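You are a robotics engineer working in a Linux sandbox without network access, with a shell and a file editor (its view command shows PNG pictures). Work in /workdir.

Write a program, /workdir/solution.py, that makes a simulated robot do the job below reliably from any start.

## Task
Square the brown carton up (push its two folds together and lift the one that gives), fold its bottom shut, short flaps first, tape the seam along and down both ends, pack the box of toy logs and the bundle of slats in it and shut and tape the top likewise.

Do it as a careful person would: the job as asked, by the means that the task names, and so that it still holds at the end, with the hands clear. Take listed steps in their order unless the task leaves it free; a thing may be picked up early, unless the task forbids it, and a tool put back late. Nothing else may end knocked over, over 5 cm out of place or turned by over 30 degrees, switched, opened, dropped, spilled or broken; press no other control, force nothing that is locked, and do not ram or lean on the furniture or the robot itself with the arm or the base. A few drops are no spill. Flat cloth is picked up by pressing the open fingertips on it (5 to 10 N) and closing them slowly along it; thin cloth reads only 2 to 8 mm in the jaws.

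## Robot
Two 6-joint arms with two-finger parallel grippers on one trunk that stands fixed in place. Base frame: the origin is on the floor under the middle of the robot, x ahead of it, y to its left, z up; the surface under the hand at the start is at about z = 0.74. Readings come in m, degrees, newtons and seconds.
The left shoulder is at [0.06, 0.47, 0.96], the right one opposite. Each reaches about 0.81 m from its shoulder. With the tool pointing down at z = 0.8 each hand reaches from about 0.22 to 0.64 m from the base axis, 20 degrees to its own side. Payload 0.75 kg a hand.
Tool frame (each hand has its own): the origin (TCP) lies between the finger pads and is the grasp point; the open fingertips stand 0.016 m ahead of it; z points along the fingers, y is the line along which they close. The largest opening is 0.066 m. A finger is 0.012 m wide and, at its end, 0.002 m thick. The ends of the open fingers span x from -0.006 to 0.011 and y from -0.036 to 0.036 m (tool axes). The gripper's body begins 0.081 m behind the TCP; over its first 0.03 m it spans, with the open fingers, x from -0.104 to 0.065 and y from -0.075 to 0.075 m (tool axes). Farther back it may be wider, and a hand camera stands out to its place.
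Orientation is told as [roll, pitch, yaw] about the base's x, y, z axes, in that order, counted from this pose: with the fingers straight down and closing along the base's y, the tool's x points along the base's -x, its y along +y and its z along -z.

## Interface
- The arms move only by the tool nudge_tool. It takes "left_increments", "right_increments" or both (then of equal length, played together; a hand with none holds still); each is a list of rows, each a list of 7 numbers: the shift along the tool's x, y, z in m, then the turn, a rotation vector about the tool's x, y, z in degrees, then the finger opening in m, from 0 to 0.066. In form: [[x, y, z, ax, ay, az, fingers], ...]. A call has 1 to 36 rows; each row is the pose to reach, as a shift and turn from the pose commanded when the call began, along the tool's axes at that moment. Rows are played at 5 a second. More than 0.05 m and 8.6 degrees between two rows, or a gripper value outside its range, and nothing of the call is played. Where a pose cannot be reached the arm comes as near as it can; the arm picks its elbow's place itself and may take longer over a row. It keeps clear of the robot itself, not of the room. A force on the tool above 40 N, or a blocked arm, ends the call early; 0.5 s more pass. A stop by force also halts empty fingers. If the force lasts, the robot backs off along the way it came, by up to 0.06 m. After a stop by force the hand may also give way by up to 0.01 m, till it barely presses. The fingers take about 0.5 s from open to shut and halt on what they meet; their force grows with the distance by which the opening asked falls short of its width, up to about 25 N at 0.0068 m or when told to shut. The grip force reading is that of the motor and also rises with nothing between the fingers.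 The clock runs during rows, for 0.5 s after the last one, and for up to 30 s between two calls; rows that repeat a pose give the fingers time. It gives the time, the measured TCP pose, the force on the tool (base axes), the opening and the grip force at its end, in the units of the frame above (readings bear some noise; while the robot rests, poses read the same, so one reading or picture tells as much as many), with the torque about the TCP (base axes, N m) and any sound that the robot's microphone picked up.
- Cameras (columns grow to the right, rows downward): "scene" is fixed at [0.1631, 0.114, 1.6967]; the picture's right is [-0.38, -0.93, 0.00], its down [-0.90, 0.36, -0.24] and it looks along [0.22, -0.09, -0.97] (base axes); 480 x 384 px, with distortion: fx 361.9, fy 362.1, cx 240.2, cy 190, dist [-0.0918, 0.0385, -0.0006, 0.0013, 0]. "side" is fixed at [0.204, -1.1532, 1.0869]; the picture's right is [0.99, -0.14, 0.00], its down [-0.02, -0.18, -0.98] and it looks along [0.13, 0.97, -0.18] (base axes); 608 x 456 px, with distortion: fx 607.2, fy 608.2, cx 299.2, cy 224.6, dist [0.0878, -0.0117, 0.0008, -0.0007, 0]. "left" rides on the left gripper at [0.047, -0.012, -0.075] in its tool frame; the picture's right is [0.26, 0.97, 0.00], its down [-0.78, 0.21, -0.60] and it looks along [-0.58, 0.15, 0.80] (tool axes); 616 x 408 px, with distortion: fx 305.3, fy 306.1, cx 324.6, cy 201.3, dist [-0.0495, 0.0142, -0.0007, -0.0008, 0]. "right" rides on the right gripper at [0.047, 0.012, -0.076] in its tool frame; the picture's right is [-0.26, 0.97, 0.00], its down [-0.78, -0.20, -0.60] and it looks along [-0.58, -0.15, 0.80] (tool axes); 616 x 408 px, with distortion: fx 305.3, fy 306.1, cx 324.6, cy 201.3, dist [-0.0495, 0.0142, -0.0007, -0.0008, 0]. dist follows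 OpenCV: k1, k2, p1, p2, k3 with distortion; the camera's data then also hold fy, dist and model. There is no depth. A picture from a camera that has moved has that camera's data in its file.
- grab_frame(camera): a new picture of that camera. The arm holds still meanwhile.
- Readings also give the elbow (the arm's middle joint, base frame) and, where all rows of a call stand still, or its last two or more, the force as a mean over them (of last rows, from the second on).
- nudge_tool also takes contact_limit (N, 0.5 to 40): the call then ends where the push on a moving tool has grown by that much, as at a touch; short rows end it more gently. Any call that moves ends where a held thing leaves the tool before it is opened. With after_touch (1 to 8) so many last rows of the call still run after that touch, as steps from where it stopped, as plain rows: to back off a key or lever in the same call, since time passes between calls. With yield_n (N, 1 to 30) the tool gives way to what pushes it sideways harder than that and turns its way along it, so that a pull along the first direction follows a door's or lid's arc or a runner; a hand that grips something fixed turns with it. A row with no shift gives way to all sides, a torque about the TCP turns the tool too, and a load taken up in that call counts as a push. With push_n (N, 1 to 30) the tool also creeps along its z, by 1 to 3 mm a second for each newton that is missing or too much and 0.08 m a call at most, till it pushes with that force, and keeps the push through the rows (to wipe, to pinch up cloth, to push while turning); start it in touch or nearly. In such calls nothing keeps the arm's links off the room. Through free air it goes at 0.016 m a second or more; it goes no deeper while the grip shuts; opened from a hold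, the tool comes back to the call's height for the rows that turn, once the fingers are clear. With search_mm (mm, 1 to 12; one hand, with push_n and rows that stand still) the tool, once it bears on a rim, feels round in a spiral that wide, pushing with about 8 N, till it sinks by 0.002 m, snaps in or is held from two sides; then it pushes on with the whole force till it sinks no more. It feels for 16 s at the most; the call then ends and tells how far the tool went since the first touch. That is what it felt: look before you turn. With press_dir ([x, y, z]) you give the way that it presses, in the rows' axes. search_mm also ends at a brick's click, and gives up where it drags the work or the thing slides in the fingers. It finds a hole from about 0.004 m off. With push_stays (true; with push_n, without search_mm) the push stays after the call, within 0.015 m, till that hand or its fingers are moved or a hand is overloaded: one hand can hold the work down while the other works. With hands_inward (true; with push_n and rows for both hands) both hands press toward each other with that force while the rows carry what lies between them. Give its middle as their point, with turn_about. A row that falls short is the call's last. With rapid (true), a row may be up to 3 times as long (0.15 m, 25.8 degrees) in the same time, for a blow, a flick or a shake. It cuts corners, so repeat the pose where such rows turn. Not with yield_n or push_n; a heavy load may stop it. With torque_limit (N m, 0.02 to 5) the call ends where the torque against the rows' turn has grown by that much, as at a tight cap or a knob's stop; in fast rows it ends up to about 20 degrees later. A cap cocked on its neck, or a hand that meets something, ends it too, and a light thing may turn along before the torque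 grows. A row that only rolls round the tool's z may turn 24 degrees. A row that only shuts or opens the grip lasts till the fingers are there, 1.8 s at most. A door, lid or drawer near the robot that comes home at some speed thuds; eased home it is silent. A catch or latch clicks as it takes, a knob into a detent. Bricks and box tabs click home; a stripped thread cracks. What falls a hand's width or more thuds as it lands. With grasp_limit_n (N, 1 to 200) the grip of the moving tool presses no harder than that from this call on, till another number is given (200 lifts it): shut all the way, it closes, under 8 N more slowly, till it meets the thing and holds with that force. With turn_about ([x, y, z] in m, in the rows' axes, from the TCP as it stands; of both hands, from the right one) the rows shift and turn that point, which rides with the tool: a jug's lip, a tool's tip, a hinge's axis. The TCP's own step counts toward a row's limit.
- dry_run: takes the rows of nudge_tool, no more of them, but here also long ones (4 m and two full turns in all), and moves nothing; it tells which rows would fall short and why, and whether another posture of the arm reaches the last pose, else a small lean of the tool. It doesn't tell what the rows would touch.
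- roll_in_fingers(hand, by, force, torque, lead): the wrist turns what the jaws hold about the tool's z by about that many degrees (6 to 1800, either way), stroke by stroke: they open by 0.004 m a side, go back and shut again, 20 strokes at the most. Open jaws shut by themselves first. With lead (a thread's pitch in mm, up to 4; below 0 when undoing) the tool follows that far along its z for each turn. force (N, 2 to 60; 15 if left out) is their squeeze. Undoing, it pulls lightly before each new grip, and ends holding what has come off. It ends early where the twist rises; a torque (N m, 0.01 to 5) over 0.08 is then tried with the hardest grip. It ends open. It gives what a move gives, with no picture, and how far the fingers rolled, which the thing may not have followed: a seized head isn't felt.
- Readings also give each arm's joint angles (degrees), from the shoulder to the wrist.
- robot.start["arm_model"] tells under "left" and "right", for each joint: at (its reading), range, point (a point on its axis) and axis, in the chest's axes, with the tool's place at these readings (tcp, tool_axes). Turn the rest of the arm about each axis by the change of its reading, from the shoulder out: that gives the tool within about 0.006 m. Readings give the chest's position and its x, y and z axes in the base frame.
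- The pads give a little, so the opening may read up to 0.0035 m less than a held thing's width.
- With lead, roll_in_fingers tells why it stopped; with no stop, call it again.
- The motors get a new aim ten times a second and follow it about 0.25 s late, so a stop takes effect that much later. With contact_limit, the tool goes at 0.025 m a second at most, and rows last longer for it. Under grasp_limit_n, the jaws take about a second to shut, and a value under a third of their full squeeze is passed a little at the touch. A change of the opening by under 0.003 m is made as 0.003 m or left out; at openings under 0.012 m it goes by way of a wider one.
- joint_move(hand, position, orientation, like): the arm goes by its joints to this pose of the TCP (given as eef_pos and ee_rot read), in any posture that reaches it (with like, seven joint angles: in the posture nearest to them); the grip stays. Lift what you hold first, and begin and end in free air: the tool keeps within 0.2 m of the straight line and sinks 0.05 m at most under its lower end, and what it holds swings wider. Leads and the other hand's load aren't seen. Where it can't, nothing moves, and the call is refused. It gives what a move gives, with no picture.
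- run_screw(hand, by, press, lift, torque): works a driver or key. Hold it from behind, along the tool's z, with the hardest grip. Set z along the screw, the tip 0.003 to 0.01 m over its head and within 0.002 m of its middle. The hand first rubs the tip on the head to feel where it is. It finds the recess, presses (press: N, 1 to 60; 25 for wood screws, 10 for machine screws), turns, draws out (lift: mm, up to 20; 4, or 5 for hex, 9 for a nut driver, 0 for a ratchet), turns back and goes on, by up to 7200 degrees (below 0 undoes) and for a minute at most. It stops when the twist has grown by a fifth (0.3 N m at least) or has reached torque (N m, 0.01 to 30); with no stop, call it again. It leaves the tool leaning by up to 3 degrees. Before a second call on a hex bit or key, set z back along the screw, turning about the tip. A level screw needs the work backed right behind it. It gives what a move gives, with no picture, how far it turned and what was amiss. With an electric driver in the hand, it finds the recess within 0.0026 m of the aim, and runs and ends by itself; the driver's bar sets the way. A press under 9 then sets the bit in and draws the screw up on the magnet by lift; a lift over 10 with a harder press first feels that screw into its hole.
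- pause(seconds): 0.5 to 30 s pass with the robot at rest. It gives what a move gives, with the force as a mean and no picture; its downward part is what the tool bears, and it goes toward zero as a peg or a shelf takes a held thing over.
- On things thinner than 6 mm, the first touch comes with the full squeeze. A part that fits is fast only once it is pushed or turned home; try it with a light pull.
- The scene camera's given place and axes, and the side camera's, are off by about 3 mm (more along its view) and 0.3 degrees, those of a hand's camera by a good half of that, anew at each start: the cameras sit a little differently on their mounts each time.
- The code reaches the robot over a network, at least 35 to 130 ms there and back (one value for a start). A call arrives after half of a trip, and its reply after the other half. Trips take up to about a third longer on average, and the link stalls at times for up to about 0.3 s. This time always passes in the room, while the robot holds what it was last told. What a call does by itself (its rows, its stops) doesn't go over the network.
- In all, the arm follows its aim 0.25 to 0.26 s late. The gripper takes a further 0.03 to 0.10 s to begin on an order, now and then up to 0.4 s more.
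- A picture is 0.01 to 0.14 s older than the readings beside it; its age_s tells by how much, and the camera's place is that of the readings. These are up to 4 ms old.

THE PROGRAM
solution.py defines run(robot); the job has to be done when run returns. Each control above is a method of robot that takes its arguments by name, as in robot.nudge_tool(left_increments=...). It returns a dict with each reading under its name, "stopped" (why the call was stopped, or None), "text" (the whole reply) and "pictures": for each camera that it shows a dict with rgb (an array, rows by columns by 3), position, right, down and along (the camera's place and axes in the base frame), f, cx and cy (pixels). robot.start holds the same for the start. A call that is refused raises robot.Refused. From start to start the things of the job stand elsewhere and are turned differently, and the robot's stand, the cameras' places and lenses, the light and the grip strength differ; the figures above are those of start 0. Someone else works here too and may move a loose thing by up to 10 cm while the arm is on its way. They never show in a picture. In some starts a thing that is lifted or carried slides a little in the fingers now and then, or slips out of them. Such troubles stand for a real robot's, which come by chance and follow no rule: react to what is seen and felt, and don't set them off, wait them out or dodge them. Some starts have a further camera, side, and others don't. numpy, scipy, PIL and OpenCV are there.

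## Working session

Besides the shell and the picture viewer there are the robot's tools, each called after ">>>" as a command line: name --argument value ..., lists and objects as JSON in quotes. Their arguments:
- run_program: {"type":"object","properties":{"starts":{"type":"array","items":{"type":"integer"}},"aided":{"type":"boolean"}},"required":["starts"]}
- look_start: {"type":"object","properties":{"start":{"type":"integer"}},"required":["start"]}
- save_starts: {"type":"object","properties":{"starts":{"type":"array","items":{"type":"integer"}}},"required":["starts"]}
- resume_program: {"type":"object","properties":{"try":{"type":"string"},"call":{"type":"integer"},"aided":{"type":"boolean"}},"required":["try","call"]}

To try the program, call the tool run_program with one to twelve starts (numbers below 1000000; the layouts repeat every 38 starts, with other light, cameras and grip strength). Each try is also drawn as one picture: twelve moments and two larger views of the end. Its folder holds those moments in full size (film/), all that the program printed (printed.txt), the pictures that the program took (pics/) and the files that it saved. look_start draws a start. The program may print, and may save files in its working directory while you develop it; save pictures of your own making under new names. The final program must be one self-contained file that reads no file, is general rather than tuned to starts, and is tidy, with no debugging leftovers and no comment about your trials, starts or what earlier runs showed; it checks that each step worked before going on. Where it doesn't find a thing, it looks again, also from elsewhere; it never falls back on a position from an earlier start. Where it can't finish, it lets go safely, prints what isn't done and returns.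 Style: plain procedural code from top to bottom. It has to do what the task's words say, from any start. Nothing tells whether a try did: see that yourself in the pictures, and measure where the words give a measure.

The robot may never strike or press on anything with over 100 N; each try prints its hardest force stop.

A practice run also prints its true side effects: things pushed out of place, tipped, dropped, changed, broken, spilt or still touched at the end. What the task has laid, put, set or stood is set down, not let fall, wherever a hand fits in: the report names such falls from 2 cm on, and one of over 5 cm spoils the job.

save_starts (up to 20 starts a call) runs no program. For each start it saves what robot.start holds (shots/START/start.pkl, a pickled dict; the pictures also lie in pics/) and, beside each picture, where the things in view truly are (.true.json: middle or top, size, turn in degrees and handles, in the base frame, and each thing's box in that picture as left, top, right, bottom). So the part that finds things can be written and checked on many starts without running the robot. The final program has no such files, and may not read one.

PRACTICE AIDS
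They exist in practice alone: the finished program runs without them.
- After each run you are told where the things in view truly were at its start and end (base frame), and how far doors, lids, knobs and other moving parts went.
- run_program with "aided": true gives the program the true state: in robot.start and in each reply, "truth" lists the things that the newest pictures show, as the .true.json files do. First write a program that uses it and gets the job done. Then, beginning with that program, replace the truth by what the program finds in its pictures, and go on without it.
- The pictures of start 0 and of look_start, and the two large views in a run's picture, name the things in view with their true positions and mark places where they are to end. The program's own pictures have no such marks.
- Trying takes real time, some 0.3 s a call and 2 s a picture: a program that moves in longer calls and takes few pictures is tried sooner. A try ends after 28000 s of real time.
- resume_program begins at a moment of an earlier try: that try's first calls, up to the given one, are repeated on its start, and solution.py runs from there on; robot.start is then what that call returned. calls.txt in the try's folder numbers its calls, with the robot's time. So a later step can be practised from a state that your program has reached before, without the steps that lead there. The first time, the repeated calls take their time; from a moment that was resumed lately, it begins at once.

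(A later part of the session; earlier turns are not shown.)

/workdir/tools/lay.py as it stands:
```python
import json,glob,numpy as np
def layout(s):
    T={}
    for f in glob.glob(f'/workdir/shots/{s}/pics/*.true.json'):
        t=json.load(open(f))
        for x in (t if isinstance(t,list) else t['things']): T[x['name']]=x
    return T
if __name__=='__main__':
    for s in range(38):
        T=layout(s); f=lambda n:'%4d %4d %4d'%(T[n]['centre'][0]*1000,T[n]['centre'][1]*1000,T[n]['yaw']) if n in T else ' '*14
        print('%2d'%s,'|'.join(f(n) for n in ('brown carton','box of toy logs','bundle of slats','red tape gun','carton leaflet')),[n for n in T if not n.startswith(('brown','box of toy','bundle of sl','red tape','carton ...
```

```bash
cd /workdir && sed -n 420,670p src/job.py
```

```text
        roll_tape(lid, at_end(lid, end, wall + 2, height))
        width = S["width"]["right"]
        for along in np.arange(wall - 5, 92, -2.5):
            wall = end * roll_tape(lid, at_end(lid, end, along, height))[0]
            if "rip" in S["heard"] or wall - along > 11.5 or S["width"]["right"] > width + 0.0005:
                break
        roll_tape(lid, at_end(lid, end, wall + 2, height))
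    return wall


def tape_seam(lid):
    """Lays tape up the right end, along the seam and down the left end, and cuts it there."""
    roll_aloft(*taping_path(lid))
    note_grip()
    roll_tape(lid, (-160, 10, -40), at_end(lid, -1, 145, -38), step=0.015)
    wall = tape_end(lid, -1, (-37, -21, -2))
    roll_tape(lid, (-wall - 2, 20, -55), (-112, 24, -30))
    for along in (-101, -94, -87, -80):
        if roll_tape(lid, (along - 8, 24, -10), (along, 20, -10), (along, -1, -10, 0, 0, -3))[1] > 6:
            break
    else:
        raise Unfinished("the roller finds no hold on the flaps")
    for along in (-70, -5):
        if roll_tape(lid, (along, -2, -10, 0, 0, -5))[0] < along - 12:
            raise Unfinished("the roller has got stuck")
    move(left=[from_end("left", lid, 60, 0, 30), from_end("left", lid, 80, 30, 40, 0), side_hold(lid, 40)], step=0.012, swing=5)
    move(left=side_hold(lid, -20), step=0.006)
    roll_tape(lid, (97, -2, -10, 0, 0, -6))
    roll_tape(lid, (108, 16, -5), (126, 12, 5), (130, 0, 30), at_end(lid, 1, 130, -8))
    wall = tape_end(lid, 1, (-5, -21, -35))
    roll_tape(lid, (wall, -38, 45), (wall - 8, -41, 28))
    roll_tape(lid, (135, -38, 22), (140, 50, 15), step=0.01)
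    move(right=[gun_pose(lid, 60, 80, 0), gun_pose(lid, -170, 90, -20)], step=0.025)
    note_grip()
    move(left=[side_hold(lid, 40), from_end("left", lid, 170, 0, 120, 66, 50)], step=0.02)


def is_taped(lid, depth):
    """Whether tape runs along the whole seam and that many mm down both ends, as seen from close by."""
    views = list(survey())
    for h in HANDS:
        poses = (from_end(h, lid, along, 0, 10, 66, dip) for along, dip in ((215, 62), (200, 72), (185, 80), (175, 62), (165, 45)))
        path = first_reachable(h, ([shifted(pose, UP * 0.08), pose] for pose in poses), 2)
        jump(h, *path)
        move(**{h: path[1]})
        views.append(look(h))
        move(**{h: path[0]})
        if tape_contrast(views[-1], lid, [(-110 * SIDE[h], -down) for down in range(8, depth, 6)]).min() < 0.2:
            return False
    return taped_share(views, lid) > 0.95


def close_side(top):
    """Folds the upper flaps shut, the short ones first, and tapes their seam."""
    box = seek_carton(top)
    lid = raised(box, TABLE + top / 1000)
    if box.flaps.min() > 70 and is_taped(lid, 33 if S["strips"].count(top) < 3 else 15):
        return True
    if apart(box, S["work"], 0.018, 8) or not all(reaches("right", path, 3) for path in (taping_path(lid), folding_path("right", lid))):
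        return slide(box, S["work"], top)
    note_thing(GUN, seek(GUN, find_thing, GUN))
    if box.flaps[:2].min() < 30:
        fold_short_flaps(lid, 12 if top == INVERTED else 3)
        fold_long_flaps(lid)
    else:
        hold_flaps(lid)
    jump("right", LOOKOUTS[0]["right"])
    box = find_carton([look("scene"), look("right")], top)
    if box is None or box.flaps[:2].min() < 70:
        raise Unfinished("the long flaps aren't down")
    take_gun()
    tape_seam(raised(box, lid[0][2] + 0.002))
    S["strips"].append(top)
    lay_gun_down()


def put_gun_back():
    """Makes sure that the tape gun lies where it was taken from."""
    if S["gun_home"] and apart(note_thing(GUN, seek(GUN, find_thing, GUN)), S["gun_home"], 0.03, 15):
        take_gun()
        return lay_gun_down()
    S["gun_home"] = None
    return True


def splay_flaps():
    """Bends the two long flaps outwards, so that a hand fits between them."""
    def pose(h, angle, radius=56, newtons=0):
        sin, cos = np.sin(np.radians(angle)), np.cos(np.radians(angle))
        return (*from_end(h, lid, 0, -SIDE[h] * (72 + radius * sin - 5 * cos), radius * cos + 4 * sin, 0, 56, TIP_END),
                -SIDE[h] * newtons * level(lid[1] - 90))
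    box = seek_carton(UPRIGHT)
    if box.flaps[:2].max() < -8:
        return True
    if apart(box, S["packing"], 0.03, 12):
        return slide(box, S["packing"], UPRIGHT)
    lid = raised(box, TABLE + UPRIGHT / 1000)
    get_ready(lambda h: [from_end(h, lid, 150, -SIDE[h] * 50, 150, 0, 56), pose(h, -20, 110), pose(h, 45)])
    both(lambda h: [from_end(h, lid, 0, -SIDE[h] * 50, z, 0, 56, TIP_END) for z in (110, 54)], step=0.015)
    both(lambda h: [pose(h, 0), *(pose(h, angle, 56, 4) for angle in (15, 30, 47))], step=0.005)
    both(lambda h: [pose(h, angle) for angle in (25, -5)], step=0.01)
    both(lambda h: [from_end(h, lid, along, -SIDE[h] * 60, z, 0, 56, TIP_END) for along, z in ((0, 110), (190, 160))], step=0.02)


def picking_path(name, thing, way_in):
    """The left hand's poses above one of the goods, in front of it and on it, or None where it can't get there."""
    options = []
    for heading in (thing[1], thing[1] + 180):
        hold = at(raised(thing, TABLE + SIZES[name][2] - 0.014)[0] + level(heading) * 0.004, aim(heading, 59), TIP_END)
        above = shifted(hold, UP * 0.18 - 0.05 * unit(hold[0] - shoulder("left")))
        path = [above, shifted(hold, -0.11 * hold[1][:, 2]), hold, shifted(hold, UP * 0.05), above]
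        room = clearance(hand_points(path), name)
        if room > 0 and reaches("left", path + way_in):
            options.append((gap(hold, way_in[-1])[1] - 4000 * min(room, 0.02), path))
    return min(options, key=lambda option: option[0])[1] if options else None


def drag_goods(name, thing, way_in):
    """Draws one of the goods over the table with a fingertip, to where the left hand can take it."""
    def pose(point, height, newtons=0):
        return pressing(at(point + UP * height, aim(heading_of(point - shoulder("left")) - 18, 47), TIP_END, 0.0), newtons)

    def merit(goal):
        outline = np.array([spot(goal, along * SIZES[name][0], 0, -10) for along in range(-500, 501, 100)])
        free = clearance(outline, name) > SIZES[name][1] / 2 + 0.005
        return 2 * free + (picking_path(name, goal, way_in) is not None) - np.linalg.norm(goal[0] - top[0])
    top = raised(thing, TABLE + SIZES[name][2])
    goals = [(np.array([x, y, top[0][2]]), thing[1]) for x in (0.36, 0.41, 0.46, 0.51) for y in (0.13, 0.17)]
    way = max((goal for goal in goals if apart(goal, top, 0.03, 90)), key=merit)[0] - top[0]
    start = top[0] - 0.007 * unit(way)
    end = start + unit(way) * min(np.linalg.norm(way), 0.12)
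    above = pose(start - 0.05 * unit(start - shoulder("left")), 0.16)
    jump("left", above, pose(start, 0), pose(end, 0))
    move(left=pose(start, 0.02), step=0.02)
    move(left=[pose(start, 0, 5), pose(end, 0, 5)], step=0.006)
    move(left=pose(end, 0.2), step=0.02)


def pack(name, floor):
    """Takes one of the goods from the table and sets it down in the carton, on what lies there that many mm high."""
    box = seek_carton(UPRIGHT)
    if seen_inside(survey(), box, name):
        S["packed"].append(name)
        S["things"].pop(name)
        return True
    if apart(box, S["packing"], 0.03, 12):
        return slide(box, S["packing"], UPRIGHT)
    rest = floor + SIZES[name][2] * 1000 - 14
    way_in = [from_end("left", box, along, 0, z, 0, 59, TIP_END) for along, z in
              ((110, 215), (30, 205), (-24, 140), (-24, rest + 25), (-24, rest))]
    S["things"]["carton"] = (spot(box, 0, 0, 82), turn(UP, box[1]), np.array([0.22, 0.15, 0.164]))
    S["things"]["flaps"] = (spot(box, 0, 0, 145), turn(UP, box[1]), np.array([0.21, 0.185, 0.035]))
    goods = {key: note_thing(key, seek(key, find_thing, key)) for key in SIZES if key not in S["packed"]}
    path = picking_path(name, goods[name], way_in)
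    if path is None:
        return drag_goods(name, goods[name], way_in)
    jump("left", (*path[0], OPEN), *path, *way_in)
    move(left=path[1])
    seen = find_thing([look("left"), look("scene")], name)
    if seen is None or apart(seen, goods[name], 0.015, 8):
        raise Unfinished(f"the {name} has been moved")
    path = picking_path(name, seen, way_in) or path
    move(left=between(path[1], path[2], 0.6), step=0.02)
    move(left=path[2], step=0.008)
    move(left=[(*path[2], 0.0)] * 4)
    width = S["width"]["left"]
    S["way_back"] = path[::-1][:3]
    if width < SIZES[name][2] - 0.005:
        raise Unfinished(f"the fingers have missed the {name}")
    move(left=[*path[3:], *way_in[:2]], step=0.02, swing=6)
    if not holds("left", width):
        raise Unfinished(f"the {name} has slipped")
    move(left=way_in[2:4], step=0.012, swing=3)
    move(left=shifted(way_in[-1], -UP * 0.003), step=0.006)
    S["way_back"], loose = None, min(width + 0.017, OPEN)
    move(left=[(*way_in[-1][:2], loose)] * 3 + [(*pose[:2], loose) for pose in way_in[-2::-1]], step=0.016, swing=4)


def get_bearings():
    """Calibrates arms and cameras and chooses the places for taping and packing, as near as the table's edge allows."""
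    calibrate()
    note_casts(survey())
    far = ramp(table_front(survey()), 0.265, 0.3)
    S.update(work=partway(*TAPING_PLACES, far), packing=partway(*PACKING_PLACES, far), gun=GUN_HANGING, gun_home=None, strips=[], misses=0)
    return True


def lift_clear(h):
    """Draws a hand back and up, as far as the arm allows."""
    p, axes = S["cmd"][h]
    back = (p - 0.015 * axes[:, 2] * [1, 1, 0] + 0.015 * UP, axes)
    for height, pull in ((1.06, 0), (1.06, 0.05), (1.0, 0.05), (1.0, 0.1), (0.95, 0.1)):
        up = shifted(back, UP * max(height - back[0][2], 0) + pull * unit((shoulder(h) - p) * [1, 1, 0]))
        if follow(h, S["goal"][h], [S["cmd"][h], back, up]) is not None:
            return move(**{h: [back, up]}, step=0.015)


def let_go():
    """After a trouble: puts back what the hands hold and takes them clear of the work."""
    for h in HANDS[::-1]:
        lift_clear(h)
    if S["load"]["right"] is not None and S["width"]["right"] > 0.01:
        lay_gun_down()
    if S["way_back"] and S["width"]["left"] > 0.01:
        jump("left", *S["way_back"])
        move(left=[*S["way_back"], *[(None, None, OPEN)] * 3, *S["way_back"][::-1]], step=0.012)
    S["load"]["right"] = S["way_back"] = None


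def achieve(step, *args):
    """Repeats a step, which looks first and then acts, until it finds that there is nothing left to do."""
    for _ in range(12):
        try:
            if step(*args):
                return True
        except (Unfinished, S["robot"].Refused) as trouble:
            print(f"Trouble: {trouble}")
            for _ in range(3):
                try:
                    let_go()
                    break
                except (Unfinished, S["robot"].Refused) as trouble:
                    print(f"Trouble while letting go: {trouble}")
    return False


STEPS = (("calibrating", get_bearings),
         ("squaring the carton up", square_up),
         ("shutting and taping its bottom", close_side, INVERTED),
         ("putting the tape gun down", put_gun_back),
         ("turning the carton over", turn_over),
         ("spreading its top flaps", splay_flaps),
         ("packing the toy logs", pack, LOGS, 8),
         ("packing the slats", pack, SLATS, 50),
         ("shutting and taping its top", close_side, UPRIGHT),
         ("putting the tape gun back", put_gun_back))


def run(robot):
    begin(robot)
    for k, (_, step, *args) in enumerate(STEPS):
        if not achieve(step, *args):
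            print("Not done:", ", ".join(words for words, *_ in STEPS[k:]))
            return
    print("The carton is packed, shut and taped.")
```

```bash
cd /workdir && cat src/see.py src/find.py
```

```text
LEAFLET_GUESS = np.array([0.68, -0.08, 0.87])
LEAFLET_AXES = np.array([-Y, unit([0.6, 0, 1]), unit([-1, 0, 0.6])]).T
LEAFLET_VIEWS = ((-25, -25, 148, 76, 83, -26), (50, -30, 150, -100, 30, 15), (39, 7, 150, -18, -52, 71),
                 (46, 11, 61, -8, 82, 15))
LOOKOUTS = ({"left": (np.array([0.36, 0.27, 1.18]), aim(-85, 87), OPEN), "right": (np.array([0.46, -0.39, 1.15]), aim(105, 82), OPEN)},
            {"left": (np.array([0.42, 0.40, 1.12]), aim(-75, 84), OPEN), "right": (np.array([0.38, -0.55, 1.12]), aim(85, 88), OPEN)},
            {"left": (np.array([0.3, 0.14, 1.15]), aim(-25, 85), OPEN), "right": (np.array([0.28, -0.28, 1.18]), aim(10, 88), OPEN)})
ERROR_SPREAD = np.array(([1, 0.25, 0.3, 3, 1, 1.7] + [0.0017] * 3 + [0.17] * 3) * 2
                        + [0.003, 0.003, 0.005] + [0.3] * 3 + [0.1, 0.3, 0.3])


def arm_corners(h):
    """Points round the hand and round the forearm."""
    limbs = links(h, S["joints"][h] + S["offset"][h])[1]
    ends = shoulder(h) + np.cumsum([UPPER_ARM * limbs[0], FOREARM * limbs[1]], axis=0)
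    return hand_points([S["at"][h]]), (ends[:, None] + 0.06 * np.vstack([np.eye(3), -np.eye(3)])).reshape(-1, 3)


def look(camera):
    """A new picture, freed of distortion, with the readings that its camera's place depends on."""
    picture = S["robot"].grab_frame(camera=camera)["pictures"][camera]
    lens = np.array([[picture["f"], 0, picture["cx"]], [0, picture["fy"], picture["cy"]], [0, 0, 1]])
    view = dict(camera=camera, lens=lens, rgb=cv2.undistort(picture["rgb"], lens, np.array(picture["dist"], float)),
                told=(np.array(picture["position"]), np.array([picture[k] for k in ("right", "down", "along")]).T),
                arm=(S["read"].get(camera), S["joints"].get(camera)),
                robot=[corners for h in HANDS if h != camera for corners in arm_corners(h)])
    view["place"] = camera_place(view, S["offset"].get(camera), S["mount"][camera])
    return view


def camera_place(view, offset, mount):
    position, axes = view["told"]
    if view["camera"] in HANDS:
        read, joints = view["arm"]
        tool = true_pose(view["camera"], read, joints, offset)
        error = tool[1] @ read[1].T
        position, axes = tool[0] + error @ (position - read[0]), error @ axes
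    return position + axes @ mount[:3], axes @ Rot.from_rotvec(mount[3:], degrees=True).as_matrix()


def project(view, points):
    d = (points - view["place"][0]) @ view["place"][1]
    return d[..., :2] / np.maximum(d[..., 2:], 0.005) * np.diag(view["lens"])[:2] + view["lens"][:2, 2]


def rectify(view, image, points):
    """What a picture shows at a grid of points."""
    return cv2.remap(image, project(view, points).astype(np.float32), None, cv2.INTER_LINEAR)


def leaflet_features(view):
    """Features of the print, found in a frontal view: their rays in the camera's axes, and their descriptors."""
    def on_leaflet(cells):
        return LEAFLET_GUESS + (cells - [400, 300]) * [0.001, -0.001] @ LEAFLET_AXES[:, :2].T
    grey = cv2.cvtColor(view["rgb"], cv2.COLOR_RGB2GRAY)
    frontal = rectify(view, grey, on_leaflet(np.dstack(np.meshgrid(np.arange(800), np.arange(600)))))
    keys, descriptors = cv2.SIFT_create(contrastThreshold=0.03).detectAndCompute(frontal, None)
    cells = np.array([key.pt for key in keys]).reshape(-1, 2)
    rays = (on_leaflet(cells) - view["place"][0]) @ view["place"][1]
    return cells, rays / rays[:, 2:], descriptors


def shared_features(a, b):
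    """The rays of the features that two views have in common, or None."""
    if min(len(a[0]), len(b[0])) < 20:
        return None
    pairs = np.array([(m.queryIdx, m.trainIdx) for m, n in cv2.BFMatcher().knnMatch(a[2], b[2], k=2)
                      if m.distance < 0.75 * n.distance])
    if len(pairs) < 20:
        return None
    good = cv2.findHomography(a[0][pairs[:, 0]], b[0][pairs[:, 1]], cv2.RANSAC, 2.0)[1].ravel() > 0
    return (a[1][pairs[good, 0]], b[1][pairs[good, 1]]) if good.sum() >= 20 else None


def fit_errors(views):
    """Finds the joints' offsets and the cameras' mounting errors that make all views of the leaflet agree."""
    features = [leaflet_features(view) for view in views]
    shared = {(i, j): shared_features(features[i], features[j]) for i in range(len(views)) for j in range(i)}
    shared = {pair: rays for pair, rays in shared.items() if rays}
    if not shared:
        return False

    def unpack(x):
        e = x * ERROR_SPREAD
        normal = unit(LEAFLET_AXES @ [e[31], e[32], 1])
        return (dict(left=e[:6], right=e[12:18]), dict(left=e[6:12], right=e[18:24], scene=e[24:30]),
                (normal, normal @ LEAFLET_GUESS + e[30]))

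    def misfits(x):
        offset, mount, (normal, distance) = unpack(x)
        places = [camera_place(view, offset.get(view["camera"]), mount[view["camera"]]) for view in views]
        out = []
        for pair, rays in shared.items():
            spots, blur = [], 0
            for k, ray in zip(pair, rays):
                ray = ray @ places[k][1].T
                depth = ((distance - normal @ places[k][0]) / (ray @ normal))[:, None]
                spots.append(places[k][0] + depth * ray)
                blur = blur + (depth / views[k]["lens"][0, 0]) ** 2
            out.append(((spots[0] - spots[1]) @ LEAFLET_AXES[:, :2] / np.sqrt(blur)).ravel())
        return np.concatenate(out)

    x = np.zeros(len(ERROR_SPREAD))
    for tolerance in (100, 30, 10, 3, 1, 0.5, 0.5, 0.5):
        misfit = misfits(x)
        slopes = np.array([misfits(x + step) - misfit for step in np.eye(len(x)) * 1e-4]).T / 1e-4
        weighted = slopes.T / (1 + (misfit / tolerance) ** 2) / (4 * tolerance) ** 2
        x -= np.linalg.solve(weighted @ slopes + np.eye(len(x)), weighted @ misfit + x)
    offset, S["mount"], (normal, distance) = unpack(x)
    S["_cal"] = (np.median(np.abs(misfit)), {k: len(r[0]) for k, r in shared.items()}, x)
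    for h in HANDS:
        set_offsets(h, offset[h])
    spots = []
    for (k, _), (rays, _) in shared.items():
        position, axes = camera_place(views[k], offset.get(views[k]["camera"]), S["mount"][views[k]["camera"]])
        rays = rays @ axes.T
        spots += list(position + rays * ((distance - normal @ position) / (rays @ normal))[:, None])
    across = unit(np.cross(UP, normal))
    axes = np.array([across, np.cross(normal, across), normal]).T
    middle = axes @ np.percentile(spots @ axes, [0.5, 99.5], axis=0).mean(axis=0)
    S["things"]["leaflet"] = (middle - 0.05 * normal, axes, np.array([0.44, 0.33, 0.1]))
    used = [views[k]["camera"] for k in set(np.ravel(list(shared)))]
    return min(map(used.count, HANDS)) >= 3 and np.median(np.abs(misfit)) < 0.6


def calibrate():
    """Looks at the leaflet from several postures to learn how far the readings are off."""
    views = []
    for h in HANDS:
        move(**{h: (np.array([0.36, -0.42 * SIDE[h], 1.12]), aim(0, 80))}, step=0.04, swing=8)
    for nod in (0, 6):
        views.append(look("scene"))
        for h in HANDS:
            for q in LEAFLET_VIEWS:
                if swing_to(h, np.add(q, [0, 0, 0, 0, nod, 0.0])):
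                    views.append(look(h))
            jump(h, LOOKOUTS[0][h])
        if fit_errors(views):
            return
    raise Unfinished("the cameras don't show the leaflet well enough to calibrate the arms")


def survey(lookout=LOOKOUTS[0]):
    """Pictures from all cameras, with the hands clear of the work."""
    for h in HANDS:
        if gap(S["cmd"][h], lookout[h])[0] > 0.002:
            jump(h, lookout[h])
        if gap(S["cmd"][h], S["at"][h])[0] > 0.007:
            swing_to(h, S["goal"][h])
    S["views"] = S["views"] or [look(camera) for camera in CAMERAS]
    return S["views"]


TABLE = 0.74
TABLE_CELLS = np.dstack([*np.meshgrid(np.linspace(0.15, 0.8, 131), np.linspace(-0.62, 0.38, 201), indexing="ij"),
                         np.full((131, 201), TABLE)])
MATERIALS = ("card", "red", "green")
LOGS, SLATS, GUN = "box of toy logs", "bundle of slats", "tape gun"
SIZES = {LOGS: (0.125, 0.052, 0.042), SLATS: (0.15, 0.032, 0.03)}
INVERTED, UPRIGHT = 162, 92
FLAP_ANGLES = ((0, 0, 0), (-16, -16, 0), (0, 0, 55), (50, 50, 87), (90, 90, 90))
Carton = namedtuple("Carton", "point heading wall flaps parts")


def ramp(x, low, high):
    return np.clip((x - low) / (high - low), 0, 1)


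def tints(rgb):
    """How warm, how green and how bright each pixel is."""
    smooth = cv2.GaussianBlur(rgb.astype(np.float32), (0, 0), 0.6)
    r, g, b = np.moveaxis(np.log(smooth + 4), -1, 0)
    return r - b, g - (r + b) / 2, smooth.max(axis=-1)


def note_casts(views):
    """Learns from the blue table how each camera tinges its pictures."""
    for view in views:
        warm, green, bright = (rectify(view, image, TABLE_CELLS[34:80, 20:160]) for image in tints(view["rgb"]))
        plain = (bright > 0.35 * np.percentile(bright, 95)) & (np.abs(green) < 0.12)
        plain &= warm < np.percentile(warm[plain], 20) + 0.1
        S["cast"][view["camera"]] = np.median(warm[plain]), np.median(green[plain])


def materials(view):
    """How much each pixel looks like the table and like each of the materials, from 0 to 1."""
    if "materials" not in view:
        warm, green, bright = tints(view["rgb"])
        warm, green = warm - S["cast"][view["camera"]][0], green - S["cast"][view["camera"]][1]
        view["materials"] = dict(table=ramp(warm, 0.28, 0.1) * ramp(np.abs(green), 0.16, 0.08) * ramp(bright, 25, 45),
                                 card=ramp(warm, 0.4, 0.62) * ramp(green, -0.1, -0.02) * ramp(bright, 18, 30),
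                                 red=ramp(warm, 0.35, 0.6) * ramp(green, -0.06, -0.16) * ramp(bright, 14, 24),
                                 green=ramp(warm, 0.6, 0.4) * ramp(green, 0.12, 0.24) * ramp(bright, 14, 24))
        for corners in view["robot"]:
            cv2.fillConvexPoly(view["materials"]["table"], cv2.convexHull(project(view, corners).astype(np.int32)), 0)
    return view["materials"]


def evidence(view, material):
    """How much each pixel speaks for or against a part of that material covering it; the rarer red counts for more."""
    if material not in view:
        shares = materials(view)
        others = sum(shares[name] for name in MATERIALS if name != material)
        votes = 1.15 * shares[material] - 0.85 * shares["table"] - 0.35 * np.minimum(others, 1) - 0.15
        view[material] = votes * (2.5 if material == "red" else 1)
    return view[material]


def block(xs, ys, zs):
    return np.array([(x, y, z) for x in xs for y in ys for z in zs]) / 1000


def drum(x, y, radius, zs):
    return np.array([(x, y, z) + radius * level(angle) for angle in range(0, 360, 18) for z in zs]) / 1000


def placed(parts, point, axes):
    return [(material, point + corners @ axes.T) for material, corners in parts]


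def on_table(parts, x, y, heading):
    return placed(parts, np.array([x, y, TABLE]), turn(UP, heading))


# A thing is a list of convex parts (material, corners), given in its own axes.
GUN_PARTS = [("red", block((-61, 66), (-12, 10), (-17, 17))), ("card", drum(132, 24, 55, (-24, 24))),
             ("red", drum(132, 24, 37, (23, 25))),
             ("card", np.array([(x, y, z) for x, y in ((180, 51), (240, -29)) for z in (-24, 24)]) / 1000)]
PARTS = {LOGS: [("green", block((-62.5, 62.5), (-26, 26), (0, 42)))],
         SLATS: [(material, block(xs, (-16, 16), (0, 30)))
                 for material, xs in (("red", (-75, -25)), ("card", (-25, 25)), ("red", (25, 75)))],
         GUN: placed(GUN_PARTS, UP * 0.029, np.eye(3))}


def tube_parts(wall):
    """The carton on its side, its short walls risen to that angle."""
    cos, sin, _ = level(wall)
    half, lean, height = 105 + 3 * sin, 140 * cos, 8 + 138 * sin
    ring = [(half, 2), (half - lean, height), (-half - lean, height), (-half, 2)]
    return [("card", np.array([(x, y, z) for x, z in (ring[k - 1], ring[k]) for y in (-115.5, 115.5)]) / 1000)
            for k in range(4)]


def carton_parts(top, wall, front, back, ends):
    """The carton on end, its walls that high, its upper flaps turned in by these angles."""
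    short = 73 * level(wall)
    ring = [108 * X + short, -108 * X + short, -108 * X - short, 108 * X - short]
    parts = [np.array(ring) + 4 * UP] if top == UPRIGHT else []
    for a, b, angle in zip(ring, ring[1:] + ring[:1], (front, ends, back, ends)):
        flap = 71 * (level(angle)[0] * UP + level(angle)[1] * unit(np.cross(UP, b - a)))
        parts += [np.array([a, b, a + top * UP, b + top * UP]), np.array([a, b, a + flap, b + flap]) + top * UP]
    return [("card", corners / 1000) for corners in parts]


def silhouette(view, parts):
    """The materials that the parts would show, numbered from 1, in a window of the picture; and that window."""
    pixels = [project(view, corners) for _, corners in parts]
    size = np.array(view["rgb"].shape[1::-1])
    low = np.clip(np.concatenate(pixels).min(axis=0) - 12, 0, size - 1).astype(int)
    high = np.clip(np.concatenate(pixels).max(axis=0) + 12, low + 1, size).astype(int)
    picture = np.zeros((high - low)[::-1], np.uint8)
    for k in np.argsort([-np.linalg.norm(corners.mean(axis=0) - view["place"][0]) for _, corners in parts]):
        hull = cv2.convexHull(((pixels[k] - low) * 16).astype(np.int32))
        cv2.fillConvexPoly(picture, hull, 1 + MATERIALS.index(parts[k][0]), shift=4)
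    return picture, np.s_[low[1]:high[1], low[0]:high[0]]


def search(views, parts, headings, near=None):
    """The few places on the table (x, y, heading), near a point if one is given, where all of the parts get most votes."""
    rng, planes, probes, best = np.random.default_rng(0), {}, [], []
    for material, corners in parts:
        points = rng.dirichlet(np.full(len(corners), 2 / len(corners)), 60 // len(parts)) @ corners
        probes.append([(point[:2], (material, round(point[2] / 0.02) * 0.02)) for point in points])
    for material, z in {key for part in probes for _, key in part}:
        planes[material, z] = sum(rectify(view, evidence(view, material), TABLE_CELLS + UP * z) for view in views)
    too_far = near is not None and np.linalg.norm(TABLE_CELLS - near, axis=-1) > 0.125
    for heading in headings:
        to_cells = turn(UP, heading)[:2, :2] / 0.005
        votes = [np.mean([np.roll(planes[key], -np.round(to_cells @ xy).astype(int), (0, 1)) for xy, key in part], axis=0)
                 for part in probes]
        votes = np.mean(votes, axis=0) + np.min(votes, axis=0) - 100 * too_far
        best.append((votes.max(), *TABLE_CELLS.reshape(-1, 3)[votes.argmax(), :2], heading))
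    return [row[1:] for row in sorted(best, reverse=True)[:5]]


def match(views, parts):
    """How much the pictures speak for the parts being there."""
    total = 0
    for view in views:
        picture, window = silhouette(view, parts)
        total += sum(evidence(view, material)[window][picture == 1 + MATERIALS.index(material)].sum() for material in dict(parts))
    return total


def fit(views, build, starts, steps, spread):
    """The values for which the parts that build makes of them match the pictures best, sought from the best starts."""
    def cost(x, start):
        return 20 * np.sum((x * steps / spread) ** 2) - match(views, build(*(start + x * steps)))
    results, steps = [], np.array(steps, float)
    for start in sorted(np.array(starts, float), key=lambda start: cost(0, start))[:3]:
        x = np.zeros(len(start))
        for size in (1, -0.4):
            simplex = x + np.vstack([0 * x, size * np.eye(len(x))])
            x = minimize(cost, x, (start,), "Nelder-Mead", options=dict(initial_simplex=simplex, xatol=0.04, fatol=20)).x
        results.append((cost(x, start), start + x * steps))
    return min(results, key=lambda result: result[0])[1]


def borne_out(views, parts):
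    """Whether one camera at least shows the parts in their colours, with no bare table on them and no more of them beside."""
    rows = []
    for view in views:
        picture, window = silhouette(view, parts)
        shares = {name: share[window] for name, share in materials(view).items()}
        own = min(shares[name][picture == 1 + MATERIALS.index(name)].sum() / (np.sum(picture == 1 + MATERIALS.index(name)) + 20)
                  for name in dict(parts))
        rim = (cv2.dilate(picture, np.ones((15, 15))) > 0) & (cv2.dilate(picture, np.ones((7, 7))) == 0)
        rows.append([(picture > 0).sum(), own, shares["table"][picture > 0].sum(), rim.sum(), shares[parts[0][0]][rim].sum()])
    area, own, bare, rim, beside = np.transpose(rows)
    S["_agree"] = np.array(rows)
    return own.max() > 0.6 and bare.sum() < 0.1 * area.sum() and beside.sum() < 0.2 * rim.sum()


def locate(views, parts, headings, last=None):
    """Where on the table (x, y, heading) a thing of known shape is most likely to be, near its last place if that is given."""
    starts = search(views, parts, headings, last and last[0]) + ([(*last[0][:2], last[1])] if last else [])
    return fit(views, lambda *place: on_table(parts, *place), starts, [0.008, 0.008, 5], np.inf)


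def find_thing(views, name):
    """The middle of one of the goods or of the gun's handle and its heading, or None."""
    for last in [S["places"][name], None] if name in S["places"] else [None]:
        x, y, heading = locate(views, PARTS[name], range(-90, 270 if name == GUN else 90, 10), last)
        if borne_out(views, on_table(PARTS[name], x, y, heading)):
            return np.array([x, y, TABLE + (0.029 if name == GUN else SIZES[name][2] / 2)]), heading


def find_carton(views, top=None):
    """The carton as it lies on its side or, given the height of its walls, as it stands; or None."""
    def parts(*form):
        return carton_parts(top, *form) if top else tube_parts(*form)

    def build(x, y, heading, *form):
        return on_table(parts(*form), x, y, heading)
    forms = [(88, *angles) for angles in FLAP_ANGLES] if top else [(2,), (30,), (60,), (85,)]
    steps, spread = ([0.01, 0.01, 5, 6, 8, 8, 8], [1, 1, 360, 6, 4, 4, 4]) if top else ([0.01, 0.01, 5, 8], [1, 1, 360, 20])
    headings = range(40, 220 if top else 141, 10)
    values = fit(views, build, [(*place, *form) for form in forms for place in search(views, parts(*form), headings)], steps, spread)
    if top:
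        values = fit(views, build, [(*values[:3], *form) for form in forms], steps, spread)
    if borne_out(views, build(*values)):
        return Carton(np.array([*values[:2], TABLE]), values[2], values[3], values[4:], parts(*values[3:]))


def find_lying(views, box):
    """The carton if it lies on a long wall rather than stands on end, else None."""
    shapes = [[("card", block((-110, 110), (-half, half), (0, height)))] for half, height in ((82, 149), (75, 163))]
    places = [locate(views, parts, [box[1]], box) for parts in shapes]
    lying, standing = (match(views, on_table(parts, *place)) for parts, place in zip(shapes, places))
    S["_agree"] = lying - standing
    if lying > standing - 600:
        return Carton(np.array([*places[0][:2], TABLE]), places[0][2], 90, None, shapes[0])


def seek(what, find, *args):
    """Looks for a thing from the usual posture and, if need be, from others."""
    for lookout in LOOKOUTS:
        found = find(survey(lookout), *args)
        if found is not None:
            return found
    raise Unfinished(f"the {what} isn't to be seen as it should be")


def seek_carton(top=None):
    S["carton"] = seek("carton", find_carton, top)
    return S["carton"]


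def note_thing(name, found):
    """Keeps the place of a thing and boxes round it, for the hands to stay clear of."""
    point, axes = found[0], turn(UP, found[1])
    S["places"][name] = found
    if name == GUN:
        S["things"]["gun handle"] = (point + axes @ [0.094, -0.01, -0.005], axes, np.array([0.307, 0.07, 0.048]))
        S["things"]["tape roll"] = (point + axes @ [0.128, 0.025, 0], axes, np.array([0.09, 0.106, 0.058]))
    else:
        S["things"][name] = (point, axes, np.array(SIZES[name]))
    return found


def table_front(views):
    """Where the table begins, ahead of the robot."""
    blue = np.median([rectify(view, materials(view)["table"], TABLE_CELLS[:50, 20:160]) for view in views], axis=0).mean(axis=1)
    rise = np.convolve(np.pad(blue, 4, "edge"), np.repeat([1, 0, -1], [4, 1, 4]), "valid")
    return TABLE_CELLS[rise.argmax(), 0, 0]


def seen_inside(views, box, name):
    """Whether the colour of one of the goods shows through the mouth of the carton."""
    material, areas = PARTS[name][0][0], []
    mouth = on_table([(material, block((-92, 92), (-58, 58), (UPRIGHT + 60,)))], *box[0][:2], box[1])
    for view in views:
        picture, window = silhouette(view, mouth)
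        pixel = np.linalg.norm(view["place"][0] - box[0] - UP * 0.05) / view["lens"][0, 0]
        areas.append(materials(view)[material][window][picture > 0].sum() * pixel ** 2)
    S["_agree"] = np.array(areas)
    return max(areas) > 0.025 ** 2


def tape_contrast(view, lid, places):
    """How much warmer the line of the seam looks than the card beside it, at these (along, height) places."""
    points = np.array([[spot(lid, along, across, height) for across in (-44, -38, -32, -14, -7, 0, 7, 14, 32, 38, 44)]
                       for along, height in places])
    near, middle, far = (np.median(part, axis=1) for part in np.split(rectify(view, tints(view["rgb"])[0], points), [3, 8], axis=1))
    return np.median([middle - near, middle - far, 0 * middle], axis=0)


def taped_share(views, lid):
    """Along how much of the seam one of the pictures shows tape."""
    seam = [(along, 2) for along in range(-99, 100, 9)]
    return np.mean(np.abs([tape_contrast(view, lid, seam) for view in views]).max(axis=0) > 0.15)
```

```bash
cd /workdir && cat src/dev.py; cat tools/env.py tools/r9.py; ls tools exp
```

```text
import json as _js, pickle as _pk, base64 as _b64, copy as _copy, traceback as _tb, time as _time
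np.set_printoptions(precision=4, suppress=True, linewidth=200)
_LOG = []
_OUT = open('log.txt', 'w')
def print(*a, end='\n'):
    if isinstance(S.get('robot'), _Proxy): S['robot']._flush()
    _w(*a)
def _w(*a):
    _OUT.write(' '.join(map(str, a)) + '\n'); _OUT.flush()
say = print
TRUTH = {}
def mm(v): return np.round(np.asarray(v) * 1000).astype(int)
class _Proxy:
    def __init__(s, robot, n0):
        s._r = robot; s._n = n0; s.start = robot.start; s.Refused = robot.Refused; s._pend = None; s._last = None
        s._truth(robot.start)
    def _truth(s, r):
        if 'truth' in r:
            TRUTH['_new'] = sorted(set([t['name'] for t in r['truth']] + (TRUTH.get('_new', []) if s._last == 'grab_frame' else [])))
            for t in r['truth']: TRUTH[t['name']] = t
    def _snap(s):
        if _LOG: _LOG[-1]['S'] = _copy.deepcopy({k: (None if k == 'views' else v) for k, v in S.items() if k != 'robot' and not k.startswith('_')}); _LOG[-1]['S'].pop('carton', 0)
    def _flush(s):
        if s._pend is None: return
        n, name, kw, r = s._pend; s._pend = None
        o = f"#{n} t{r['time_s']:.0f}"
        for h in HANDS:
            if h + '_increments' in kw or kw.get('hand') == h or name == 'pause':
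                p = S['at'][h][0]
                o += f" | {h[0]} {mm(p)} e{mm(p-S['cmd'][h][0])} a{gap(S['at'][h],S['cmd'][h])[1]:.1f} F{np.round(r[h+'_ft_force']).astype(int)} w{r[h+'_gripper_width']*1000:.1f}"
        known = ('time_s', 'left_', 'right_', 'chest', 'left joints', 'right joints', 'stops so far')
        ex = [l for l in r['text'].split('\n') if not l.startswith(known)]
        _w(o.replace('  ', ' ').replace('[ ', '['), *ex)
    def __getattr__(s, name):
        def f(**kw):
            s._snap(); s._flush()
            s._n += 1
            try: r = getattr(s._r, name)(**kw)
            except s.Refused as e:
                _w(f'#{s._n} REFUSED {name} {e}'); raise
            s._truth(r); s._last = name
            for c, pc in r.get('pictures', {}).items():
                cv2.imwrite(f'p{s._n:04d}_{c}.png', pc['rgb'][..., ::-1], [cv2.IMWRITE_PNG_COMPRESSION, 1])
                _js.dump({k: (np.asarray(v).tolist()) for k, v in pc.items() if k != 'rgb'}, open(f'p{s._n:04d}_{c}.json', 'w'))
            _LOG.append(dict(n=s._n, name=name, kw=kw, reply={k: v for k, v in r.items() if k not in ('pictures',)}))
            if 'time_s' in r: s._pend = (s._n, name, kw, r)
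            return r
        return f
_run = run
def experiment(robot): _run(robot)
def run(robot):
    px = _Proxy(robot, _RESUME[0] if _RESUME else 0)
    try:
        if _RESUME:
            S.update(_pk.loads(_b64.b64decode(_RESUME[1]))); S['robot'] = px
        experiment(px)
    except Exception:
        px._flush(); _w(_tb.format_exc())
    finally:
        px._snap(); px._flush()
        _pk.dump(_LOG, open('log.pkl', 'wb'))
def ang():
    o=''
    for n in sorted(TRUTH['_new'],key=lambda n:n.split()[-2:][::-1]):
        if n.endswith('flap') or n.endswith('left wall'): o+=' '+''.join(w[0] for w in n.split()[2:4])+'=%.0f'%TRUTH[n]['now']
    return o
def tr(tag=''):
    if not TRUTH: return say(tag)
    o=tag+ang()
    for k,v in ((' lt=-0',''),(' rt=-0',''),(' lt=0',''),(' rt=0',''),(' ft=0',''),(' bt=0',''),(' ft=-0',''),(' bt=-0',''),(' lb=90',''),(' rb=90',''),(' fb=90',''),(' bb=90','')): o=o.replace(k,v)
    c=true_carton()
    if c: o+=f" | C{mm(c[0])} y{c[1]:.0f}"
    say(o+others())
def true_carton():
    N=TRUTH.get('_new',[]); g=lambda n,k='centre':np.array(TRUTH[n][k],float)
    if 'brown carton' in N and 'brown carton back wall' in N:
        c=(g('brown carton')+g('brown carton back wall'))/2
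        ax=[g(n,'axis') for n in N if n.endswith('flap') and ('front' in n or 'back' in n)]
        if ax: return c,heading_of(ax[0])%180
    if 'brown carton left wall' in N and 'brown carton right wall' in N:
        a,b=g('brown carton left wall'),g('brown carton right wall'); return (a+b)/2,heading_of(a-b)%180
_WAS={}
def others():
    o=''
    for n in ('box of toy logs','bundle of slats','red tape gun','carton leaflet'):
        if n in TRUTH:
            t=TRUTH[n]; v=np.array([*mm(t['centre']),t['yaw'],t['tilt']]).astype(int)
            if n not in _WAS or np.abs(v-_WAS[n]).max()>3: o+=f' {n.split()[-1]}{v}'; _WAS[n]=v
    return o
def _ag():
    A=S.get('_agree'); return ' '.join('%d/%d/%d'%(100*r[1],100*r[2]/max(r[0],1),100*r[4]/max(r[3],1)) for r in A)
_look=look
def look(camera):
    S['mount'].setdefault(camera,np.zeros(6)); v=_look(camera); v['n']=S['robot']._n; return v
def _pics(views): return 'pics %d-%d'%(views[0]['n'],views[-1]['n'])
_find_carton=find_carton
def find_carton(views,top=None):
    t0=_time.process_time(); c=_find_carton(views,top); o=f"  FIND carton{top or 0} {_pics(views)} [{_ag()}] {_time.process_time()-t0:.1f}s -> "
    if c is None: o+='None'
    else:
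        o+=f"{mm(c[0][:2])} y{c[1]:.0f} w{c.wall:.0f} f{np.round(c.flaps).astype(int)}"
        if TRUTH:
            t=true_carton() if top else (np.array(TRUTH['brown carton']['centre']),TRUTH['brown carton']['yaw'])
            if t: o+=f" err{mm(c[0]-t[0])[:2]} {wrap(c[1]-t[1],180):.1f}"
    tr(o+' ||'); return c
_find_thing=find_thing
def find_thing(views,name):
    c=_find_thing(views,name); o=f"  FIND {name.split()[-1]} {_pics(views)} [{_ag()}] -> "
    if c is None: o+='None'
    else:
        o+=f"{mm(c[0][:2])} y{c[1]:.0f}"
        t=TRUTH.get('red tape gun' if name==GUN else name)
        if t: o+=f" err{mm(c[0]-(t['handles'][0] if name==GUN else t['centre']))[:2]} {wrap(c[1]-t['yaw'],180):.1f}"
    say(o+others()); return c
_seen_inside=seen_inside
def seen_inside(views,box,name):
    r=_seen_inside(views,box,name); say(f"  INSIDE {name.split()[-1]} {_pics(views)} {np.round(np.sqrt(S['_agree'])*1000)} {r}"); return r
_find_lying=find_lying
def find_lying(views,box):
    r=_find_lying(views,box); say('  LYING %.0f'%S['_agree'],r is not None); return r
_taped_share=taped_share
def taped_share(views,lid):
    r=_taped_share(views,lid); say('  TAPED share %.2f'%r,_pics(views)); return r
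_is_taped=is_taped
def is_taped(lid,depth):
    say('-- is_taped'); r=_is_taped(lid,depth); say('  IS_TAPED',r); return r
_tape_contrast=tape_contrast
def tape_contrast(view,lid,places):
    r=_tape_contrast(view,lid,places)
    if len(places)<10: say(f"  CLOSEUP {round((lid[0][2]-TABLE)*1000)} {view['camera']} {view['n']}",np.round(r,2))
    return r
_feel_table=feel_table
def feel_table(flat):
    r=_feel_table(flat); say('  TABLE',{h:round(v*1000,1) for h,v in r.items()}); return r
_note_grip=note_grip
def note_grip():
    _note_grip(); g,Rg=S['gun']; E=Rot.from_matrix(Rg@GUN_HANGING[1].T).as_rotvec(degrees=True); o=f"  GRIP pic {S['robot']._n} {mm(g)} {np.round(E,1)}"
    if 'red tape gun' in TRUTH.get('_new',[]):
        t=TRUTH['red tape gun']; p,Rt=S['at']['right']; R=Rt@Rg.T; hp=np.array(t['handles'][0])
        d=R.T@(np.array(t['centre'])-hp); pry=heading_of(d)-10.8; piv=np.degrees(np.arctan2(d[2],d[0])); G=R@turn(UP,pry)@turn(Y,-piv)
        o+=f" true: pry {pry:.1f} piv {piv:.1f} roller err {mm(R.T@(p+R@(ROLLER-g)-hp-G@ROLLER))}"
    tr(o)
_get_bearings=get_bearings
def _logged(f):
    def g(*a):
        say('==',f.__name__,*[x for x in a if isinstance(x,(int,str))]); r=f(*a)
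        if f is _get_bearings: say('cal %.2f'%S['_cal'][0],len(S['_cal'][1]),'work',mm(S['work'][0]),*(np.round(S['offset'][h],1) for h in HANDS))
        return r
    return g
STEPS=tuple((w,_logged(f),*a) for w,f,*a in STEPS)
def _sub(name):
    f=globals()[name]
    def g(*a,**k):
        say('--',name); return f(*a,**k)
    globals()[name]=g
for _n in 'drag_flat open_tube carry slide fold_short_flaps fold_long_flaps hold_flaps take_gun tape_seam lay_gun_down drag_goods let_go'.split(): _sub(_n)
CLOSEUPS=False
_roll_tape=roll_tape
def roll_tape(lid,*rows,**k):
    r=_roll_tape(lid,*rows,**k); R=S['at']['right'][1]@S['gun'][1].T; p=S['at']['right'][0]+R@(ROLLER-S['gun'][0])-lid[0]
    h=S['heard']; o=roller(true_lid(UPRIGHT if S['packed'] else INVERTED) or lid) if TAPEPICS else 'read %s'%mm([p@level(lid[1]),p@level(lid[1]-90),p[2]])
    say('>>',*np.round(rows[-1]).astype(int),'|',h,'|',o); return r
TAPEPICS=False
_lay=lay_gun_down
def lay_gun_down():
    _lay()
    if CLOSEUPS: closeups()
def closeups():
    top=UPRIGHT if S['packed'] else INVERTED
    box=find_carton(survey(),top)
    if box is None: return
    lid=raised(box,TABLE+top/1000)
    for h in HANDS:
        for row in ((215,0,10,66,62),(200,0,10,66,72),(190,0,20,66,80),(180,0,20,66,86)):
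            p=from_end(h,lid,*row); path=[shifted(p,UP*0.08),p]
            if reaches(h,path,2) and clearance(hand_points(path),'carton')>-0.03:
                try:
                    jump(h,*path); move(**{h:p}); look(h); say(f"  CLOSEUP {top} {h} {S['robot']._n}"); move(**{h:path[0]})
                except Unfinished as e: say('closeup',e)
                break
def roller(lid,cam='scene'):
    """true roller position in the lid's axes"""
    cam and look(cam); t=TRUTH['red tape gun']; hp=np.array(t['handles'][0]); R=S['at']['right'][1]@S['gun'][1].T
    d=R.T@(np.array(t['centre'])-hp); pry=heading_of(d)-10.8; piv=np.degrees(np.arctan2(d[2],d[0]))
    G=R@turn(UP,pry)@turn(Y,-piv); c,yaw=lid; f=lambda p:mm([(p-c)@level(yaw),(p-c)@level(yaw-90),(p-c)[2]])
    lean=np.degrees(np.arctan2(-G[:,0]@level(yaw),-G[2,0]))
    return f"roller {f(hp+G@ROLLER)} read {f(S['at']['right'][0]+R@(ROLLER-S['gun'][0]))} lean {lean:.0f} pry {pry:.0f} piv {piv:.0f}"
def true_lid(top):
    c=true_carton(); return (np.array([c[0][0],c[0][1],TABLE+top/1000+0.002]),c[1]) if c else None
def stepper(lid,top):
    def go(*rows,pic=True,step=0.005):
        S['heard']=''; move(right=[gun_pose(lid,*r) for r in rows],step=step,swing=3); h=S['heard']; o=''
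        if pic:
            look('scene'); t=true_lid(top); o=roller(t or lid,None)+(' L%s'%mm((t[0]-lid[0])@turn(UP,lid[1]))[:2] if t else '')
        say('>>',*np.round(rows[-1]).astype(int),'|',h,'|',o); return h
    return go
def rd(lid):
    R=S['at']['right'][1]@S['gun'][1].T; p=S['at']['right'][0]+R@(ROLLER-S['gun'][0])-lid[0]; return p@level(lid[1])*1000
import sys,pickle,os,numpy as np
sys.path.insert(0,'/workdir/tools')
from lay import layout
np.set_printoptions(precision=3,suppress=True,linewidth=200)
G=globals()
exec(''.join(open('/workdir/'+f).read() for f in open('/workdir/src/parts').read().split()))
class R0: start=pickle.load(open('/workdir/shots/2/start.pkl','rb'))
def setup(n):
    begin(R0); T={**layout(2),'red tape gun':layout(8)['red tape gun'],**layout(n)}
    if os.path.exists('/workdir/tools/extra.pkl'): T.update(pickle.load(open('/workdir/tools/extra.pkl','rb')).get(n,{}))
    t=T['carton leaflet']; ax=turn(UP,t['yaw']+90)@LEAFLET_AXES
    S['things']['leaflet']=(np.array(t['centre'])+ax[:,2]*-0.02,ax,np.array([.44,.33,.1]))
    for name in SIZES: note_thing(name,(np.array(T[name]['centre']),T[name]['yaw']))
    note_thing(GUN,(np.array(T['red tape gun']['handles'][0]),T['red tape gun']['yaw']))
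    S['work']=(np.array([0.362,-0.138,TABLE]),134); S['gun']=GUN_HANGING; S['misses']=0; S['packing']=PACKING_PLACES[0]
    t=T['brown carton']; return T,(np.array([*t['centre'][:2],0.74]),t['yaw']%180)
def mm(v): return np.round(np.asarray(v)*1000).astype(int)
def near(points):
    d={n:(np.abs((points-c)@a)-s/2).max(1).min() for n,(c,a,s) in S['things'].items()}; k=min(d,key=d.get); return '%s%d'%(k[-5:],d[k]*1000)
def room(h,path):
    q=posture(h,path,-1)
    if q is None: return 'X'
    w=follow(h,q,path); m=np.minimum(w-JOINT_LOW,JOINT_HIGH-w).min(0); P=[forward(h,x) for x in w]; pts=hand_points(P)
    return 'q%d:%d v%d span%d deck%d'%(m.argmin()+1,m.min(),np.abs(np.diff(w,axis=0)).max(),606-1000*max(np.linalg.norm(p-HAND*R[:,2]-shoulder(h)) for p,R in P),np.maximum(pts[:,0]-0.175,pts[:,2]-0.83).min()*1000)
from env import *
setup(2)
for k in list(S['things']):
    if k not in('deck',): S['things'].pop(k)
def m(h,path):
    q=posture(h,path,-1)
    if q is None: return None
    w=follow(h,q,path); return w,np.minimum(w-JOINT_LOW,JOINT_HIGH-w).min(),606-1000*max(np.linalg.norm(p-HAND*R[:,2]-shoulder(h)) for p,R in (forward(h,x) for x in w))
for x in (0.355,0.37,0.39,0.41,0.43):
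  for y in (-0.135,-0.15,-0.165):
    o=[]
    for hd in (129,133,137,141):
        t=[];f=[];dk=[]
        for top in (162,92):
            lid=(np.array([x,y,TABLE+top/1000]),hd); P=taping_path(lid); t.append(m('right',P)); f.append(m('right',folding_path('right',lid)))
            dk.append(min(clearance(hand_points(P)),clearance(hand_points(folding_path('left',lid)))))
        o.append(('T q3:%2d m%2d'%(min(a[0][:,2].min() for a in t),min(a[1] for a in t)) if all(t) else 'T    X     ')+(' F m%2d s%2d'%(min(a[1] for a in f),min(a[2] for a in f)) if all(f) else ' F   X    ')+' d%3d'%(1000*min(dk)))
    print(x,'%.3f'%y,*o,sep=' | ')
exp:
e1.py
e10.py
e11.py
e12.py
e13.py
e14.py
e15.py
e16.py
e17.py
e18.py
e19.py
e2.py
e20.py
e21.py
e22.py
e23.py
e24.py
e25.py
e26.py
e27.py
e28.py
e29.py
e3.py
e30.py
e31.py
e32.py
e33.py
e34.py
e35.py
e36.py
e4.py
e5.py
e6.py
e7.py
e8.py
e9.py
f1.py
f2.py
f3.py
f4.py
f5.py
f6.py
f7.py
g1.py
g2.py
g3.py
g4.py
g5.py
g6.py
g7.py
h1.py
i1.py
j1.py
j2.py
j3.py
j4.py
j5.py
k1.py
k2.py
m0.py
m1.py
m2.py
m3.py
n1.py
n2.py
n3.py
n4.py
p1.py
p2.py
p3.py
p4.py
q1.py
q2.py

tools:
before.py
build.py
cal.pkl
col.py
comp.py
data.py
design.py
edit.py
env.py
ev.py
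ev1.py
ev2.py
ev3.py
ev4.py
ev5.py
ev6.py
ev7.py
ev8.py
ev9.py
extra.pkl
extra.py
fake.py
fakeall.sh
fk.py
front.json
front.py
geo.py
goods.py
gunview.py
jm.py
kin.py
lay.py
leaf.py
leaf2.py
leaf3.py
leafref.png
left_end.py
lg.sh
lidv.py
load.py
mont.py
o1.py
o2.py
pick.py
place.py
plan.py
r1.py
r2.py
r3.py
r4.py
r5.py
r6.py
r7.py
r8.py
r9.py
reach1.py
reach2.py
sec.sh
servo.py
servo2.py
servo3.py
servo4.py
show.py
span.py
srch.py
srch10.py
srch11.py
srch2.py
srch3.py
srch4.py
srch5.py
srch6.py
srch7.py
srch8.py
srch9.py
stiff.py
stiff2.py
sum.py
tab.py
tapechk.py
tcal.py
top.py
tp.sh
walls.py
```

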